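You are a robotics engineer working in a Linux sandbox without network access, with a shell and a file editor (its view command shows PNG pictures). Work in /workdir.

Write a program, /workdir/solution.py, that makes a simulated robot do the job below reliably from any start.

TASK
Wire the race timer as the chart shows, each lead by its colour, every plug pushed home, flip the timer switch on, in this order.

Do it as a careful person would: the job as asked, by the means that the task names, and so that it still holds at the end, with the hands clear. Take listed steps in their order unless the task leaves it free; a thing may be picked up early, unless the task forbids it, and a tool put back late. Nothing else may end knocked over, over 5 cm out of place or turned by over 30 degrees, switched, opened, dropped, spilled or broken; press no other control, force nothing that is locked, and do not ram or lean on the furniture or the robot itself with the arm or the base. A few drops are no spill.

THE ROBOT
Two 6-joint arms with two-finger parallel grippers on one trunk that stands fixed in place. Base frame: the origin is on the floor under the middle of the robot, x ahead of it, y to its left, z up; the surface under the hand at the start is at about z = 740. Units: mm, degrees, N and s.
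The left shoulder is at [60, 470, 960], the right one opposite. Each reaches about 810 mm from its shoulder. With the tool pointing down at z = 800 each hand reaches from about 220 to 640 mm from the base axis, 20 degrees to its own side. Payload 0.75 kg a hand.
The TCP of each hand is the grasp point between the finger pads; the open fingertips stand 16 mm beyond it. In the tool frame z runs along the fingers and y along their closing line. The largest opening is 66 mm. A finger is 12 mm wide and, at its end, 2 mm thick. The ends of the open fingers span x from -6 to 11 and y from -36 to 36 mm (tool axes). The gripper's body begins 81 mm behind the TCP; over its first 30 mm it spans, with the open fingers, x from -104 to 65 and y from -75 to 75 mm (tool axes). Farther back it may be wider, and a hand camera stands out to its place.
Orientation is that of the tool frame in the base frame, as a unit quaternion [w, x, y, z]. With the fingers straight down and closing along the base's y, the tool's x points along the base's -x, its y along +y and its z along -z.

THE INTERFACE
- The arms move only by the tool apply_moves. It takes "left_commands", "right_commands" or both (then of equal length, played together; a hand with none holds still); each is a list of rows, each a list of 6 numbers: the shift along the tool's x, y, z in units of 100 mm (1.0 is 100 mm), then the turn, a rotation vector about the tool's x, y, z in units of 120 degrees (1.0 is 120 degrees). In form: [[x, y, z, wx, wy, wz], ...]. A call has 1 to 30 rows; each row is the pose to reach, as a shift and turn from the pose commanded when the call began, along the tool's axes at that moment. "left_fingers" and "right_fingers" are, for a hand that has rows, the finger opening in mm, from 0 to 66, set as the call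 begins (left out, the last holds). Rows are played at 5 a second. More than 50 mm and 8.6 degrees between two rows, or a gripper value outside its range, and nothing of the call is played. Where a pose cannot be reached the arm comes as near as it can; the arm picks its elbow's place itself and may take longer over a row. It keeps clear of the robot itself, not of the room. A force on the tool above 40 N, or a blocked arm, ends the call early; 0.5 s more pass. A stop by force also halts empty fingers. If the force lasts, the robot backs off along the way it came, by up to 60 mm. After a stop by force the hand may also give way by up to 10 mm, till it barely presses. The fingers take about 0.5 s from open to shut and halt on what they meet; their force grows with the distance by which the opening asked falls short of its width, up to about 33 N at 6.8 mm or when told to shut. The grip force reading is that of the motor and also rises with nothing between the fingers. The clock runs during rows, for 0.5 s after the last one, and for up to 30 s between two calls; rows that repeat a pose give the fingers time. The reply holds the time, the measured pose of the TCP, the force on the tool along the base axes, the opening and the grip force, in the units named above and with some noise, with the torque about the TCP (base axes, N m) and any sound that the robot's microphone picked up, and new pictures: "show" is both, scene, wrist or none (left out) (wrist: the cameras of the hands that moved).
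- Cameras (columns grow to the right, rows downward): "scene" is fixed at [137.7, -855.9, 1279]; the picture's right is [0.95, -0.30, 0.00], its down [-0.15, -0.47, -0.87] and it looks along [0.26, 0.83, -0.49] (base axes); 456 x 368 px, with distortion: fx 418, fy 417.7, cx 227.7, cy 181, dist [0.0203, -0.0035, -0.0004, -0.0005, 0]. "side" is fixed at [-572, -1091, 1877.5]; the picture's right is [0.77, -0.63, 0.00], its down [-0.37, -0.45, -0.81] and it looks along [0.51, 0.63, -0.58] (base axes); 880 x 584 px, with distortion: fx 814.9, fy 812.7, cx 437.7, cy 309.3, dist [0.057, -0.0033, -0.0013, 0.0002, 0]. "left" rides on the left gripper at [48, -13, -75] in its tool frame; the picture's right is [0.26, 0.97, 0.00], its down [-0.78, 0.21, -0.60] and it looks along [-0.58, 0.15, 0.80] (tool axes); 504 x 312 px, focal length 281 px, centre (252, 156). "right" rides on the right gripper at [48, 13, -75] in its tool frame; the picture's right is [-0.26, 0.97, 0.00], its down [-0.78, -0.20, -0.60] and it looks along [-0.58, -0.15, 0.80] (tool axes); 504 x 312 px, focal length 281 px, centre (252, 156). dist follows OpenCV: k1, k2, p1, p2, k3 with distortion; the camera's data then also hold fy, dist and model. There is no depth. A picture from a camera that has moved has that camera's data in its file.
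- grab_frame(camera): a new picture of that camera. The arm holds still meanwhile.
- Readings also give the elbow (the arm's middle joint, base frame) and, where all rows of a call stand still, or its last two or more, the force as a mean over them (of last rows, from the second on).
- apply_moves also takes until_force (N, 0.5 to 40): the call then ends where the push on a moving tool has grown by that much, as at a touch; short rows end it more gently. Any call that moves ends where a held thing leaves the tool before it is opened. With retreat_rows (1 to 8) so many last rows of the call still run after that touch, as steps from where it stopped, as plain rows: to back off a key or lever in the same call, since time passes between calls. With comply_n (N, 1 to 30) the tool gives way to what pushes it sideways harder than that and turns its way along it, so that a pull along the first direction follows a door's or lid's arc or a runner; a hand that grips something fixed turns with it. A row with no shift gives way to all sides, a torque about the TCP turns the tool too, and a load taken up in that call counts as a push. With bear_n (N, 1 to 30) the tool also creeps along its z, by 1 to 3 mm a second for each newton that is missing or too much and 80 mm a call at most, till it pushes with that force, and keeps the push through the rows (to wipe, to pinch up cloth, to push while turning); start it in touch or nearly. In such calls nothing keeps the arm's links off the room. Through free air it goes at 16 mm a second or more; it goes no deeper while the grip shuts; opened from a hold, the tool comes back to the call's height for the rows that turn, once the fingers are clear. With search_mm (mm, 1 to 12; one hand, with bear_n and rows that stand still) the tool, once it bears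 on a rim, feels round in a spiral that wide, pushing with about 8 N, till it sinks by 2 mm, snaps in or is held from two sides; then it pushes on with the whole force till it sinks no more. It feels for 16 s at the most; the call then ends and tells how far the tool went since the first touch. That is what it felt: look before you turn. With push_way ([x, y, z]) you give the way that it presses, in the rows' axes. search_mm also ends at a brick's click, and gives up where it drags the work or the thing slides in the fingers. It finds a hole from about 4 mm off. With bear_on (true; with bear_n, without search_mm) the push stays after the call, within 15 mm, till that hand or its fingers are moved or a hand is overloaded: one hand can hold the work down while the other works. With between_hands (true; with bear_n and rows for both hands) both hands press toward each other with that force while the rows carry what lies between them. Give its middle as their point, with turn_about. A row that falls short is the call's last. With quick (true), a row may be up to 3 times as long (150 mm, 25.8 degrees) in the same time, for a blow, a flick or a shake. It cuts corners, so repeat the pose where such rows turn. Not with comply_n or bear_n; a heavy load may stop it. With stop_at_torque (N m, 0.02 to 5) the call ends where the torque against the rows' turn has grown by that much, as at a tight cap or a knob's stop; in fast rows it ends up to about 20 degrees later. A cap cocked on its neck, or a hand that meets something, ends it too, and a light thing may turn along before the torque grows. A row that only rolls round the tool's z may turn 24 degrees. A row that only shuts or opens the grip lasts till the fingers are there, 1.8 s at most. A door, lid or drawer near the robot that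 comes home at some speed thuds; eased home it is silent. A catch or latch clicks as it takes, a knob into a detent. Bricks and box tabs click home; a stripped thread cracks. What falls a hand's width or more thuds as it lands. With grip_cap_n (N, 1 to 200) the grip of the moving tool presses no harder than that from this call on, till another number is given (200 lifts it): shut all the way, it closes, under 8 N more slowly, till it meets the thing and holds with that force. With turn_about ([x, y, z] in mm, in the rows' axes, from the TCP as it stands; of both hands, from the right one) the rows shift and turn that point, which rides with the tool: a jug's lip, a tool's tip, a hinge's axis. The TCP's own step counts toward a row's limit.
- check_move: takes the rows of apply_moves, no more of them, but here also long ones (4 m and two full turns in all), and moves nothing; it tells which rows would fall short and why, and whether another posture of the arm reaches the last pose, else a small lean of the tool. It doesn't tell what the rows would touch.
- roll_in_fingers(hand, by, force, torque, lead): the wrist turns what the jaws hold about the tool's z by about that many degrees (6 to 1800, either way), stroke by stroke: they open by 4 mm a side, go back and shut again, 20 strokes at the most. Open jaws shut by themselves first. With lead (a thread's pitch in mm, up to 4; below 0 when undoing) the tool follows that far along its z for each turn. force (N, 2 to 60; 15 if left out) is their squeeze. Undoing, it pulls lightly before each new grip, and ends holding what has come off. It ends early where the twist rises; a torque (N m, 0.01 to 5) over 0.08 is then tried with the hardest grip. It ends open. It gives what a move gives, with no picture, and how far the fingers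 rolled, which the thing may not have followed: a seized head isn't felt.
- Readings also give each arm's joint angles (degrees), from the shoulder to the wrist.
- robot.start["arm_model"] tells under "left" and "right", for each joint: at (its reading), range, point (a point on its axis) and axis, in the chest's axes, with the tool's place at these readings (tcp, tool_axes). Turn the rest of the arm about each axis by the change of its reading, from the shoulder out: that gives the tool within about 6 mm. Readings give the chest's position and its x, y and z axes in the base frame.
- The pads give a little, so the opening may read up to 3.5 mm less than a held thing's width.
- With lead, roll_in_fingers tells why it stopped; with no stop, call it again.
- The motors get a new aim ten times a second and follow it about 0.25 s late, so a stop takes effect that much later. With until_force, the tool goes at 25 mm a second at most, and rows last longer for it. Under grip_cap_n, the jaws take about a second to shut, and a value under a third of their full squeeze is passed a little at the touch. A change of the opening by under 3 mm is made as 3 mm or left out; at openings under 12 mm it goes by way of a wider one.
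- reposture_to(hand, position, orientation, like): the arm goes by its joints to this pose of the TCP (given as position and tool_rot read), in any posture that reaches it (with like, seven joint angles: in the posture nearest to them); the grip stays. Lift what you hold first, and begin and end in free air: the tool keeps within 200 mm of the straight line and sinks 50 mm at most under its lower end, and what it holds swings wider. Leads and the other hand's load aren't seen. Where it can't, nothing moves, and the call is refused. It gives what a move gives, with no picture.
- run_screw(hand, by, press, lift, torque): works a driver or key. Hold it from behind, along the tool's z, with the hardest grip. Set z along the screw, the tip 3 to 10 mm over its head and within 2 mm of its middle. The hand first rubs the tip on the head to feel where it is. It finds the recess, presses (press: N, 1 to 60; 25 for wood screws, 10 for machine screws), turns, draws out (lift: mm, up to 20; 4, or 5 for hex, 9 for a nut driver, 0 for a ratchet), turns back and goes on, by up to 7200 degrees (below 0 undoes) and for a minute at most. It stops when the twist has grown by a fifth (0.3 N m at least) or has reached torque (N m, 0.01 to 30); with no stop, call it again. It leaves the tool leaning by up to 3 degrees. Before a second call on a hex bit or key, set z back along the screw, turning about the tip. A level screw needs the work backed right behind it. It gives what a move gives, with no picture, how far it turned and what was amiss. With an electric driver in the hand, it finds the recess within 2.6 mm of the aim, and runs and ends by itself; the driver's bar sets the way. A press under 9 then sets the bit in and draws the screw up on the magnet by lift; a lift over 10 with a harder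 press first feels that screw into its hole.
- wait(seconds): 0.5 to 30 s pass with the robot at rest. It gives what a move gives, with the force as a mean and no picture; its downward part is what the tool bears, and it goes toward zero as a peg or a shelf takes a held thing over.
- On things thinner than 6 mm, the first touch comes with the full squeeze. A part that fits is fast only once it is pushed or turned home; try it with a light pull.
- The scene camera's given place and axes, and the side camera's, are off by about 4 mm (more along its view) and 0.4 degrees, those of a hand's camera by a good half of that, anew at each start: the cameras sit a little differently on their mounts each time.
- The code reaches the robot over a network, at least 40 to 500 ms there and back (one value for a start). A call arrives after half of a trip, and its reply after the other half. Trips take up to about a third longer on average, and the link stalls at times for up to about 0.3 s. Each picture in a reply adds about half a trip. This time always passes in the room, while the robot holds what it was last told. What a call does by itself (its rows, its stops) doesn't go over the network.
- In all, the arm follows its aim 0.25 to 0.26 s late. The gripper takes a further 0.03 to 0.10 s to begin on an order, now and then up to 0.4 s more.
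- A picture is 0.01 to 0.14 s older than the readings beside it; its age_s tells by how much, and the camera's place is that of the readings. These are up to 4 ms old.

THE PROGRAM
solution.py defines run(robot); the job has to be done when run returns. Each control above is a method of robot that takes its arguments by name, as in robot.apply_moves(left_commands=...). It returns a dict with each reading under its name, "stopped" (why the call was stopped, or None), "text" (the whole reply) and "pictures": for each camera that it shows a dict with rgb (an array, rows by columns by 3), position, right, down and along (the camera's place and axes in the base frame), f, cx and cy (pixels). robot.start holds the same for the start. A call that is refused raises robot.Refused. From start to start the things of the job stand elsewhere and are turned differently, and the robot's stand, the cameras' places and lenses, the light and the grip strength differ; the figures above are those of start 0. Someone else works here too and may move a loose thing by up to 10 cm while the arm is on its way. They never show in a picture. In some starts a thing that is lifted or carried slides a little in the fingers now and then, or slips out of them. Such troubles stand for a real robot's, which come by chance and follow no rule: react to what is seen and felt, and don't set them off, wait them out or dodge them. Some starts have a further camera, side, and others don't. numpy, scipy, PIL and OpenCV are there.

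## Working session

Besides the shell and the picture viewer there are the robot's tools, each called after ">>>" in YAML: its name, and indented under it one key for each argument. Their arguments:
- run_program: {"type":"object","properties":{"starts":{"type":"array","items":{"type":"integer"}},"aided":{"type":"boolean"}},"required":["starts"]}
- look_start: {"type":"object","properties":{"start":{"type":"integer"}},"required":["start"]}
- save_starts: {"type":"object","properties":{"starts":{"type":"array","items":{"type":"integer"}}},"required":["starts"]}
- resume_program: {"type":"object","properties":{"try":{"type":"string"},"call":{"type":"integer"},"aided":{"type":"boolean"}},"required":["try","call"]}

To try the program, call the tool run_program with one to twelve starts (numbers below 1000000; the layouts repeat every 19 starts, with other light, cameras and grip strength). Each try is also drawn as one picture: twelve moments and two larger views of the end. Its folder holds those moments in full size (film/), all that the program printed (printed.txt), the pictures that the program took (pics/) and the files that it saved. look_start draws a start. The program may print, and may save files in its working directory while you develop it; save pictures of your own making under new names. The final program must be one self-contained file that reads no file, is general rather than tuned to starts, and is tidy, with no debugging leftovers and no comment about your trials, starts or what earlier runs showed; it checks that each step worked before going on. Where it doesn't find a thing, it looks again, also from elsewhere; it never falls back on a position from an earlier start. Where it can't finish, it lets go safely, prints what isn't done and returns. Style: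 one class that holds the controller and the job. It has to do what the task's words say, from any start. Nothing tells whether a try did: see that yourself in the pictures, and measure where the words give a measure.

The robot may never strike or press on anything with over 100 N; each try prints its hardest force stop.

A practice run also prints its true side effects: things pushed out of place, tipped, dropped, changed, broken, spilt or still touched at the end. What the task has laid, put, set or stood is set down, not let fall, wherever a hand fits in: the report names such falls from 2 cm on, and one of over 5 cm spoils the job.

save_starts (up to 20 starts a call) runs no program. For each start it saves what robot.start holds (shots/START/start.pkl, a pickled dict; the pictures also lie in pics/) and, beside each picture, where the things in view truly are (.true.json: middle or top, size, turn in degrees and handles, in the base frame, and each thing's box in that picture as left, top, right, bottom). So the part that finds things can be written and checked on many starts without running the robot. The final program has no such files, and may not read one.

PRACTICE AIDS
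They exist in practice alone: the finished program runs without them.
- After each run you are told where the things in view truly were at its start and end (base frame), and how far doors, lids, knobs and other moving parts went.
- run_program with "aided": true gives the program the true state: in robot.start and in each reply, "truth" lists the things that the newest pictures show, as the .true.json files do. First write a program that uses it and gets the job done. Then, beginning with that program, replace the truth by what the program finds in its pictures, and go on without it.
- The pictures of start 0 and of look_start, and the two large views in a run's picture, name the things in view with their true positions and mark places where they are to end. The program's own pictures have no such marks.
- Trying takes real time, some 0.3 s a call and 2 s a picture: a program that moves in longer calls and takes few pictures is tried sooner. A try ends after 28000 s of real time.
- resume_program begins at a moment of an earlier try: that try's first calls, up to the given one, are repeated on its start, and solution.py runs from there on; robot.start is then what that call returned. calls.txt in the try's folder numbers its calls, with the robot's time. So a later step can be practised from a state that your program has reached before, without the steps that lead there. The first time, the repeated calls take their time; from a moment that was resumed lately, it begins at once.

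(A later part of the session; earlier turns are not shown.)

```bash
cd /workdir; cat parts/a_geo.py; cat parts/d_ctl.py
```

```text
"""Wire the race timer as its chart shows, then switch it on.

Everything is planned in the frame of the row of boxes: the origin lies on the table, in the
plane of the sockets; x points into the sockets, y to the robot's left and z up.
Lengths are in mm and angles in degrees. A pose is a 4 x 4 matrix.
"""
import itertools
import math

import cv2
import numpy as np
from scipy import ndimage
from scipy.spatial.transform import Rotation

HANDS = ("left", "right")
SIDE = {"left": 1.0, "right": -1.0}
TABLE_HEIGHT = 740.0

# The boxes as (colour, middle y, width), their common height, depth and edge radius.
BOXES = (("yellow", 269.3, 60.0), ("black", 174.9, 70.0), ("white", 0.0, 210.0),
         ("grey", -174.3, 89.8), ("green", -293.3, 89.0))
BOX_FOOT, BOX_HEIGHT, BOX_DEPTH, BOX_RADIUS = 1.1, 69.7, 70.0, 4.0
SOCKET_HEIGHT = 40.0
# Each socket as (y, colour of the lead that the chart draws to it).
SOCKETS = {
    "gate box": (269.4, "yellow"), "battery": (174.9, "black"), "timer power": (80.0, "black"),
    "timer gate": (40.0, "yellow"), "timer lane 1": (0.0, "red"), "timer lane 2": (-40.0, "blue"),
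    "timer screen": (-80.0, "grey"), "screen": (-174.5, "grey"),
    "finish lane 1": (-273.8, "red"), "finish lane 2": (-313.3, "blue"),
}
# The switch's knob: its x, the y at which it is on, and the height at which a fingertip passes the box's top.
SWITCH_X, SWITCH_ON, SWITCH_HEIGHT = 48.0, -62.0, 73.0
# Half width and half height of the hole that takes each lead's plug.
HOLES = {"yellow": (2.0, 2.0), "red": (2.0, 2.0), "blue": (2.0, 2.0),
         "black": (2.9, 2.9), "grey": (7.0, 2.7)}

# Outlines of the two fingers in the left hand's picture, by opening; the right is its mirror.
FINGER_OUTLINES = {
    12: ([(0, 145), (50, 101), (122, 116), (241, 86), (243, 104), (178, 312), (0, 312)],
         [(276, 96), (268, 118), (277, 312), (504, 312), (504, 200), (417, 181)]),
    30: ([(0, 88), (50, 92), (92, 101), (216, 80), (215, 102), (130, 312), (0, 312)],
         [(300, 102), (290, 125), (310, 312), (504, 312), (504, 200), (470, 194)]),
    66: ([(0, 76), (50, 74), (100, 71), (163, 67), (162, 95), (30, 312), (0, 312)],
         [(346, 113), (334, 135), (375, 312), (504, 312), (504, 192), (470, 175)]),
}


# ---------------------------------------------------------------- poses

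def turn(vector):
    """Rotation matrix (or matrices) of a rotation vector in degrees."""
    return Rotation.from_rotvec(vector, degrees=True).as_matrix()


def pose(position=(0, 0, 0), axes=np.eye(3)):
    matrix = np.eye(4)
    matrix[:3, :3], matrix[:3, 3] = axes, position
    return matrix


def inverse(matrix):
    return pose(-matrix[:3, :3].T @ matrix[:3, 3], matrix[:3, :3].T)


def place(matrix, points):
    return np.asarray(points, float) @ matrix[:3, :3].T + matrix[:3, 3]


def nudge(matrix, step):
    """Shift a pose by step[:3] and turn it about its own origin by step[3:], in outer axes."""
    return pose(matrix[:3, 3] + step[:3], turn(step[3:6]) @ matrix[:3, :3])


def offset(start, end):
    """The step for which nudge(start, step) is end."""
    rotation = Rotation.from_matrix(end[:3, :3] @ start[:3, :3].T)
    return np.r_[end[:3, 3] - start[:3, 3], rotation.as_rotvec(degrees=True)]


def shifted(matrix, x=0.0, y=0.0, z=0.0):
    return pose(matrix[:3, 3] + (x, y, z), matrix[:3, :3])


def about(axis, angle):
    """Rotation matrix about x, y or z (0, 1 or 2)."""
    first, second = (axis + 1) % 3, (axis + 2) % 3
    matrix = np.eye(3)
    matrix[first, first] = matrix[second, second] = math.cos(math.radians(angle))
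    matrix[second, first] = math.sin(math.radians(angle))
    matrix[first, second] = -matrix[second, first]
    return matrix


def heading_pose(position, heading, pitch=0.0, roll=0.0):
    """A pose whose x points along the heading, dipping by the pitch."""
    return pose(position, about(2, heading) @ about(1, pitch) @ about(0, roll))


def tool_pose(position, heading, tilt):
    """The tool with its fingers leaning from straight down toward the heading."""
    return heading_pose(position, heading, 180.0 - tilt)


def heading_of(matrix):
    return np.degrees(np.arctan2(matrix[1, 0], matrix[0, 0]))


def unit(vector):
    return np.asarray(vector, float) / max(np.linalg.norm(vector), 1e-9)


def wrap(angle):
    return (angle + 180.0) % 360.0 - 180.0


def lever(axes, arms):
    """Steps (as columns) of a pose for one degree about each axis, at the given arms from them."""
    return np.vstack([np.radians(np.cross(axes, arms).T), np.transpose(axes)])


# ---------------------------------------------------------------- the arm and the hand

# The joints here are: swivel, lean of the upper arm, bend of the elbow, and the wrist's roll, bend and roll.
UPPER_ARM, FOREARM, WRIST_TO_TOOL = 305.9, 300.0, 200.0
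JOINT_RANGES = np.array([(-120, 120), (-60, 81), (8, 160), (-120, 120), (8, 126), (-175, 175)], float)
# The joints' stiffness in N m a degree, and how many degrees their friction lets them trail.
JOINT_STIFFNESS = np.array([1.18, 4.8, 4.9, 1.0, 2.3, 0.5])
JOINT_LAG = np.array([0.25, 0.5, 0.6, 0.4, 0.4, 0.4])
# The rear and front corner of a fingertip in the tool's x, and its place in the tool's z.
TIP_REAR, TIP_FRONT, TIP_DEPTH = 8.2, -1.5, 16.0
# What the hand must keep clear of, as (low, high): the boxes, the switch, the track and the chart.
OBSTACLES = np.array([((0, -340, -50), (70, 301, 70)), ((40, -72, 0), (56, -38, 84)),
                      ((66, -430, -50), (170, 380, 132)), ((170, -330, -50), (400, 330, 450))], float)
# The robot's own base plate, in the base frame.
BASE_PLATE = np.array([((-400, -700, 600), (186, 700, 834))], float)


def forward(shoulder, angles):
    """The tool's pose in the base frame, and a point on and the axis of each joint."""
    swivel = about(2, angles[0])
    upper = swivel @ about(1, angles[1])
    fore = upper @ about(1, angles[2])
    rolled = fore @ about(2, angles[3])
    axes = rolled @ about(1, angles[4]) @ about(2, angles[5])
    elbow = shoulder + UPPER_ARM * upper[:, 2]
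    wrist = elbow + FOREARM * fore[:, 2]
    return (pose(wrist + WRIST_TO_TOOL * axes[:, 2], axes),
            np.array([shoulder, shoulder, elbow, wrist, wrist, wrist]),
            np.array([swivel[:, 2], upper[:, 1], fore[:, 1], fore[:, 2], rolled[:, 1], axes[:, 2]]))


def backward(shoulder, tool):
    """The joint angles for a tool pose in the base frame; out of reach, the arm is stretched toward it."""
    x, y, z = tool[:3, 3] - WRIST_TO_TOOL * tool[:3, 2] - shoulder
    cosine = (x * x + y * y + z * z - UPPER_ARM ** 2 - FOREARM ** 2) / (2 * UPPER_ARM * FOREARM)
    bend = math.acos(max(-1.0, min(1.0, cosine)))
    lean = math.atan2(math.hypot(x, y), z) - math.atan2(FOREARM * math.sin(bend),
                                                        UPPER_ARM + FOREARM * math.cos(bend))
    arm = np.degrees([math.atan2(y, x), lean, bend])
    wrist = (about(2, arm[0]) @ about(1, arm[1] + arm[2])).T @ tool[:3, :3]
    return np.r_[arm, np.degrees([math.atan2(wrist[1, 2], wrist[0, 2]),
                                  math.atan2(math.hypot(wrist[0, 2], wrist[1, 2]), wrist[2, 2]),
                                  math.atan2(wrist[2, 1], -wrist[2, 0])])]


def joint_room(angles):
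    """How far the joints stay from the ends of their ranges; the upper arm's degrees count double."""
    room = np.minimum(angles - JOINT_RANGES[:, 0], JOINT_RANGES[:, 1] - angles)
    return (room * (1, 2, 1, 1, 1, 1)).min()


def joint_loads(tool, points, axes):
    """Rough torque of the arm's own weight on each joint, in N m."""
    middles = np.array([(points[1] + points[2]) / 2, (points[2] + points[4]) / 2, place(tool, (3, 0, -120))])
    weights = np.array([8.0, 8.0, 9.0]) * (np.arange(6)[:, None] <= (1, 2, 5))
    moments = weights @ middles - weights.sum(1, keepdims=True) * points
    return (moments[:, 0] * axes[:, 1] - moments[:, 1] * axes[:, 0]) / 1000.0


def lag_band(shoulder, angles):
    """The least and most that the joints' aims lead them by; the upper arm trails more when it lifts."""
    least = -JOINT_LAG
    least[1] = min(least[1], 0.19 * (3 - joint_loads(*forward(shoulder, angles))[1]))
    return least, JOINT_LAG


def hand_points(opening):
    """Points on the hand's surface, in the tool frame."""
    sections = ((TIP_DEPTH, TIP_FRONT, TIP_REAR, 2), (0, -4.5, 11, 9), (-25, -9, 16, 14),
                (-50, -14, 20, 18), (-81, -20, 20, 25))
    points = [(x, opening / 2 + thickness, z) for z, *ends, thickness in sections for x in ends]
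    points += [(x, y, -81) for x in (-20, 20) for y in (0, 55, 75)]
    points += [(65, 0, -75), (65, 28, -75), (45, 28, -70), (-104, 0, -81), (-104, 35, -81), (-60, 35, -81)]
    return np.vstack([points, np.multiply(points, (1, -1, 1))])


def distance_to(blocks, points):
    """The least distance from any point to any block; below zero inside one."""
    gaps = np.maximum(blocks[:, None, 0] - points, points - blocks[:, None, 1])
    return (np.linalg.norm(np.maximum(gaps, 0), axis=2) + np.minimum(gaps.max(2), 0)).min()


# ---------------------------------------------------------------- the controller and the job

# What is unknown about an arm, with its spread: joint offsets, sag under load, play,
# a fixed offset at the tool, and a remainder that holds only near the present posture.
ARM_SPREADS = np.r_[[1.0, 1.0, 1.0, 2.5, 2.5, 3.0], [0.0, 0.1, 0.25, 1.0, 1.0, 0.0],
                    [0.0, 0.2, 0.2, 0.4, 0.4, 0.0], [2.0, 2.0, 2.0, 0.5, 0.5, 0.5],
                    [1.5, 1.5, 1.5, 0.3, 0.3, 0.3]]
BASE_SPREADS = np.array([25.0, 25.0, 3.0, 3.0])
ARM_SLOTS = {"left": slice(4, 34), "right": slice(34, 64)}
# The shares of a run-up's length that are still to go, row by row.
RUN_UP = (1, 1, 0.8, 0.6, 0.45, 0.3, 0.2, 0.1, 0.04, 0, 0)
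# How far each joint moves in a run-up at the least, so that its friction is overcome.
LEAST_RUN = np.array([1.6, 1.5, 2.0, 1.5, 1.5, 0.0])
UP, INWARD = np.array([0.0, 0.0, 1.0]), np.array([1.0, 0.0, 0.0])
# From where the left hand looks at the boxes, as x, y, z, heading and tilt; the right does so in mirror image.
BEARING_STATIONS = ((-130, 40, 150, -10, 20), (-110, 100, 130, -50, 20), (-110, 230, 130, 0, 30),
                    (-130, 180, 140, 35, 20), (-170, 80, 140, -10, 20), (-150, 10, 120, -15, 25),
                    (-160, 150, 150, -30, 15), (-140, 250, 130, -20, 25))
# From where it looks down at the table, as y.
TABLE_STATIONS = (470, 350, 230, 110, 0)
# The tilts of the fingers on a plug, and the height of a plug's middle while it is carried.
TILTS = (8, 14, 20, 28, 36)
CARRY_HEIGHT = 45.0
# The line along which leads are drawn, clear of the loops of those that are plugged in.
LANE = -200.0
SURE = 0.8
# The forces of a push in N, and the turns through which the plug is rocked under each of them.
PUSH_FORCES = (10, 14, 18, 21, 24)
ROCKING = 2.5 * np.array([(0, math.sin(phase), math.cos(phase)) for phase in np.arange(9) * np.pi / 4] + [(0, 0, 0)] * 2)


class RaceTimerJob:
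    """Keeps track of where the hands truly are, moves them, and does the job."""

    def __init__(self, robot):
        self.robot = robot
        self.reply = robot.start
        self.shoulders = {hand: np.add(robot.start["arm_model"][hand]["point"][1], self.reply["chest position"])
                          for hand in HANDS}
        self.base = np.eye(4)
        self.errors = np.zeros(64)
        self.covariance = np.diag(np.r_[BASE_SPREADS, ARM_SPREADS, ARM_SPREADS] ** 2) + 1e-8 * np.eye(64)
        self.given_mounts = {hand: inverse(self.reading(hand)) @ make_view(self.reply["pictures"][hand])["pose"]
                             for hand in HANDS}
        self.mounts = dict(self.given_mounts)
        self.aims = {hand: self.reading(hand) for hand in HANDS}
        self.runs = {}
        self.hand = "left"
        self.filled = set()
        self.loose = []
        self.cords = {colour: np.zeros(MAP_HIGH - MAP_LOW, np.float32) for colour in PLUGS}
        self.whereabouts = {colour: np.zeros(2) for colour in PLUGS}
        self.trailing = {}
        self.failures = []
        self.lead = None
        self.tipping = 1.0
        self.switched = False
        self.held = None
        self.grip = np.eye(4)

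    # ------------------------------------------------------------ where the hands are

    def reading(self, hand):
        w, x, y, z = self.reply[hand + "_tool_rot"]
        return pose(self.reply[hand + "_position"], Rotation.from_quat([x, y, z, w]).as_matrix())

    def angles(self, hand, reading=None):
        return backward(self.shoulders[hand], self.reading(hand) if reading is None else reading)

    def opening(self, hand):
        return self.reply[hand + "_gripper_width"]

    def base_pose(self):
        return heading_pose(self.errors[:3], self.errors[3]) @ self.base

    def in_base(self, vector):
        return self.base_pose()[:3, :3].T @ vector

    def true_tool(self, hand, reading):
        """Where the tool truly is for a reading, and how that depends on the estimated errors."""
        offsets, sag, play, at_tool, remainder = self.errors[ARM_SLOTS[hand]].reshape(5, 6)
        angles = self.angles(hand, reading)
        loads = joint_loads(*forward(self.shoulders[hand], angles))
        leaning = np.tanh(loads / 0.03)
        bent, points, axes = forward(self.shoulders[hand], angles + offsets + sag * loads + play * leaning)
        base = self.base_pose()
        tool = nudge(base @ bent @ nudge(np.eye(4), at_tool), remainder)
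        joints = lever(axes @ base[:3, :3].T, tool[:3, 3] - place(base, points))
        jacobian = np.zeros((6, 64))
        jacobian[:3, :3] = np.eye(3)
        jacobian[:, 3:4] = lever([UP], [tool[:3, 3] - self.errors[:3]])
        jacobian[:, ARM_SLOTS[hand]] = np.hstack([joints, joints * loads, joints * leaning,
                                                  np.kron(np.eye(2), tool[:3, :3]), np.eye(6)])
        return tool, jacobian

    def tool(self, hand):
        return self.true_tool(hand, self.reading(hand))[0]

    def rough_angles(self, hand, target):
        """About the joint readings at which the tool truly is at target."""
        offsets, sag, play = self.errors[ARM_SLOTS[hand]].reshape(5, 6)[:3]
        angles = self.angles(hand, inverse(self.base_pose()) @ target)
        loads = joint_loads(*forward(self.shoulders[hand], angles))
        return angles - offsets - sag * loads - play * np.tanh(loads / 0.03)

    def solve(self, hand, target):
        """The reading at which the tool truly is at target."""
        goal = target
        for _ in range(3):
            reading = forward(self.shoulders[hand], self.rough_angles(hand, goal))[0]
            miss = offset(self.true_tool(hand, reading)[0], target)
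            goal = nudge(goal, miss)
        return reading

    def learn(self, jacobian, step, information):
        """Take in a measured step from the expected pose, with the information it carries."""
        spread = self.covariance @ jacobian.T
        gain = spread @ np.linalg.solve(information @ jacobian @ spread + np.eye(len(step)), information)
        self.errors = self.errors + gain @ step
        self.covariance = self.covariance - gain @ spread.T
        self.covariance = (self.covariance + self.covariance.T) / 2

    def take(self, hand, reply):
        """Make a reply the present state; what was learnt of a posture fades as the arm leaves it."""
        before = self.angles(hand)
        self.reply = reply
        kept = np.exp(-(0.3 + np.linalg.norm(self.angles(hand) - before)) / 150.0)
        slots = np.arange(ARM_SLOTS[hand].stop - 6, ARM_SLOTS[hand].stop)
        self.errors[slots] *= kept
        self.covariance[slots] *= kept
        self.covariance[:, slots] *= kept
        self.covariance[slots, slots] += (1 - kept ** 2) * ARM_SPREADS[-6:] ** 2

    # ------------------------------------------------------------ looking

    def view(self, hand, margin=10):
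        """A picture from a hand at rest, posed where that hand is believed to be."""
        view = make_view(self.robot.grab_frame(camera=hand)["pictures"][hand])
        view["hand"], view["reading"] = hand, view["pose"] @ inverse(self.given_mounts[hand])
        shift = (inverse(self.given_mounts[hand]) @ self.mounts[hand])[:3, 3]
        view["hidden"] = finger_mask(hand, self.opening(hand), view["hidden"].shape, margin, shift)
        self.pose_view(view)
        return view

    def pose_view(self, view):
        """Set a view's pose by the present estimate; gives its dependence on the errors."""
        tool, jacobian = self.true_tool(view["hand"], view["reading"])
        view["tool"], view["pose"] = tool, tool @ self.mounts[view["hand"]]
        jacobian[:3] += np.radians(np.cross(jacobian[3:].T, view["pose"][:3, 3] - tool[:3, 3]).T)
        return jacobian

    def take_bearings(self, view, guesses=None, least_holes=0):
        """Correct the estimate by the boxes in a view. Gives the sockets seen, or None if nothing fits."""
        jacobian = self.pose_view(view)
        noise = np.diag([0.15, 0.15, 0.15, 0.05, 0.05, 0.05]) ** 2
        covariance = jacobian @ self.covariance @ jacobian.T + noise
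        reaches = (7, 5, 3, 2, 2) if guesses else (5, 3, 2, 2)
        empty = [name for name in SOCKETS if name not in self.filled]
        fits = [fit_boxes(view, guess, covariance, reaches, empty) for guess in guesses or [np.zeros(6)]]
        step, gained, fitting, sought, holes = max(fits, key=lambda fit: fit[2] / max(1, fit[3]) + 0.06 * len(fit[4]))
        view["fit"] = (step, fitting, sought, holes)
        least_fitting = 0.6 * sought if guesses else 0.3 * sought if holes else max(25, 0.5 * sought)
        if len(holes) < least_holes or fitting < least_fitting:
            return None
        gained = gained + 1e-6 * np.eye(6)
        measured = step + np.linalg.solve(gained, np.linalg.solve(covariance, step))
        self.learn(jacobian, measured, np.linalg.inv(np.linalg.inv(gained) + noise))
        self.pose_view(view)
        return holes

    # ------------------------------------------------------------ moving

    def play(self, hand, aims, fingers=None):
        """Play aims (commanded poses in the base frame) as rows. Gives whether all were played."""
        rows = [self.aims[hand]]
        for aim in aims:
            step = offset(rows[-1], aim)
            count = 1 + int(max(np.linalg.norm(step[:3]) / 45.0, np.linalg.norm(step[3:]) / 8.0))
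            rows += [nudge(rows[-1], step * (index + 1) / count) for index in range(count)]
        for first in range(1, len(rows), 30):
            steps = [offset(np.eye(4), inverse(self.aims[hand]) @ row) for row in rows[first:first + 30]]
            order = {hand + "_commands": (np.array(steps) / (100, 100, 100, 120, 120, 120)).tolist()}
            if fingers is not None:
                order[hand + "_fingers"] = float(fingers)
            self.take(hand, self.robot.apply_moves(**order))
            self.aims[hand] = self.reading(hand) if self.reply["stopped"] else rows[first:first + 30][-1]
            if self.reply["stopped"]:
                return False
        return True

    def line(self, hand, start, end, pace):
        """Aims that take the tool along a straight line while the wrist's joints turn evenly."""
        first, last = self.angles(hand, start), self.angles(hand, end)
        count = 1 + int(max(np.linalg.norm(end[:3, 3] - start[:3, 3]) / pace, np.abs(last - first).max() / 7.0))
        aims = []
        for share in np.arange(1, count) / count:
            axes = forward(self.shoulders[hand], first + share * (last - first))[0][:3, :3]
            angles = self.angles(hand, pose(start[:3, 3] + share * (end[:3, 3] - start[:3, 3]), axes))
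            angles[1:3] = np.clip(angles[1:3], JOINT_RANGES[1:3, 0] + 2, JOINT_RANGES[1:3, 1] - 2)
            aims.append(forward(self.shoulders[hand], angles)[0])
        return aims + [end]

    def follow(self, hand, readings, fingers=None):
        """Take the tool through readings, leading each joint by what its friction makes it trail."""
        shoulder, before, aims = self.shoulders[hand], self.angles(hand), []
        lag = self.angles(hand, self.aims[hand]) - before
        for angles in [self.angles(hand, reading) for reading in readings]:
            lag = np.clip(lag + 1.5 * (angles - before), *lag_band(shoulder, angles))
            aims.append(forward(shoulder, angles + lag)[0])
            before = angles
        if not self.play(hand, aims + aims[-1:], fingers):
            raise RuntimeError("the %s arm was stopped on its way" % hand)

    def shift(self, hand, step, pace=12.0):
        """Move the tool straight by a step."""
        end = shifted(self.reading(hand), *self.in_base(step))
        self.follow(hand, self.line(hand, self.reading(hand), end, pace))

    def neutral_aim(self, hand, reading):
        """The aim for a reading when friction pulls neither way."""
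        angles = self.angles(hand, reading)
        return forward(self.shoulders[hand], angles + np.mean(lag_band(self.shoulders[hand], angles), 0))[0]

    def relax(self, hand):
        """Stay, but stop pressing on anything."""
        self.play(hand, [self.neutral_aim(hand, self.reading(hand))] * 2)

    def set_fingers(self, hand, opening):
        return self.play(hand, [self.aims[hand]] * 3, opening)

    def plugged_blocks(self):
        return [socket_place(name) + np.array([(-38, -9, -8), (0, 9, 8)]) for name in self.filled]

    def clearance(self, tool, opening):
        points = place(tool, hand_points(opening))
        return min(distance_to(np.array(list(OBSTACLES) + self.plugged_blocks()), points),
                   distance_to(BASE_PLATE, place(inverse(self.base_pose()), points)))

    def travel(self, hand, stops, height, pace=35.0, fingers=None):
        """Take the tool through true poses, between them at no less than a height and clear of the boxes."""
        opening = max(self.opening(hand), fingers or 0)
        stops = [self.tool(hand)] + list(stops)
        room = min(12.0, min(self.clearance(stop, opening) for stop in stops) - 3.0)
        for level in height + np.arange(0, 200, 20):
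            raised = [shifted(stop, z=max(0, level - stop[2, 3])) for stop in stops]
            path = [self.reading(hand)]
            for stop in raised[bool(stops[0][2, 3] > level - 8):] + stops[-1:] * bool(stops[-1][2, 3] < level):
                path += self.line(hand, path[-1], self.solve(hand, stop), pace)
            if all(self.clearance(self.true_tool(hand, reading)[0], opening) > room for reading in path[2:]):
                break
        self.follow(hand, path[1:], fingers)

    def run_up(self, hand, target, way, length, fingers=None, free=True):
        """Come to a true pose along a way on which the joints' friction lags alike each time.

        A run-up through free air measures that lag; the next ones along the same way allow for it.
        """
        shoulder, back = self.shoulders[hand], self.in_base(-length * way)
        signs, lag = self.runs.get((hand, tuple(way)), (None, np.zeros(6)))
        goal = self.angles(hand, self.solve(hand, target)) + lag
        aim = forward(shoulder, goal)[0]
        path = np.array([self.angles(hand, shifted(aim, *(back * share))) for share in RUN_UP])
        if free:
            signs = np.where(path[0] - goal < -0.05, -1, 1)
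        path += np.outer(ramp(np.array(RUN_UP), 0.3, 1), signs * np.maximum(0, LEAST_RUN - signs * (path[0] - goal)))
        aims = [forward(shoulder, angles)[0] for angles in path]
        if not self.play(hand, self.line(hand, self.aims[hand], aims[0], 15.0) + aims, fingers):
            raise RuntimeError("the %s arm was stopped near its goal" % hand)
        if free:
            self.runs[hand, tuple(way)] = signs, np.clip(goal - self.angles(hand), -3, 3)

    def holding_aim(self, hand, way):
        """The aim that keeps the tool where it is, with the lag of a run-up."""
        return forward(self.shoulders[hand], self.angles(hand) + self.runs[hand, tuple(way)][1])[0]

    def loaded(self, hand, aim, point, force):
        """The aim at which the soft joints leave the tool where it is while a point of it pushes with a force."""
        angles = self.angles(hand, aim)
        tool, points, axes = forward(self.shoulders[hand], angles)
        torques = np.cross(axes, place(tool, point) - points) @ self.in_base(force) / 1000.0
        return forward(self.shoulders[hand], angles + torques / JOINT_STIFFNESS)[0]

    def rest_pose(self, hand):
        return self.base_pose() @ tool_pose((290, 400 * SIDE[hand], TABLE_HEIGHT + 230), 0, 10)

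    def park(self, hand):
        if np.linalg.norm(offset(self.tool(hand), self.rest_pose(hand))[:3]) > 40:
            self.travel(hand, [self.rest_pose(hand)], 130)

    def use(self, hand):
        """Let a hand have the table to itself."""
        if hand != self.hand:
            self.park(self.hand)
        self.hand = hand

    def calibrate(self):
        """Find the boxes, the cameras' true mounts, and how far each arm is from its readings."""
        views = {name: make_view(picture) for name, picture in self.reply["pictures"].items()}
        for hand in HANDS:
            views[hand].update(hidden=finger_mask(hand, 66, views[hand]["hidden"].shape, 8), worth=0.4)
        self.base = inverse(guess_boxes(list(views.values()), TABLE_HEIGHT)[0])
        for hand in HANDS:
            self.park(hand)
            tips = self.view(hand)
            tips.update(pose=self.given_mounts[hand], hidden=tips["hidden"] & False,
                        even=np.maximum(tips["even"], views[hand]["even"]))
            self.mounts[hand] = shifted(self.given_mounts[hand], *fit_mount(tips))
        for hand in HANDS:
            self.use(hand)
            self.find_boxes(hand)
            self.survey(hand)

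    def find_boxes(self, hand):
        """Look at the boxes from one side and another until four views agree."""
        unbiased, fitted, missed = (self.errors.copy(), self.covariance.copy()), 0, 0
        for x, y, z, heading, tilt in 3 * BEARING_STATIONS:
            self.travel(hand, [tool_pose((x, SIDE[hand] * y, z), SIDE[hand] * heading, tilt)], 120)
            view = self.view(hand)
            guesses = search_boxes(view, 5, 2) if fitted else search_boxes(view, 14, 4)
            found = self.take_bearings(view, guesses, 1 if fitted else 2) is not None
            fitted, missed = fitted + found, missed + (fitted > 0 and not found)
            if fitted == 4:
                return
            if missed > 2 * fitted:
                (self.errors, self.covariance), fitted, missed = map(np.copy, unbiased), 0, 0
        if fitted < 2:
            raise RuntimeError("the %s hand's camera did not find the boxes" % hand)
```

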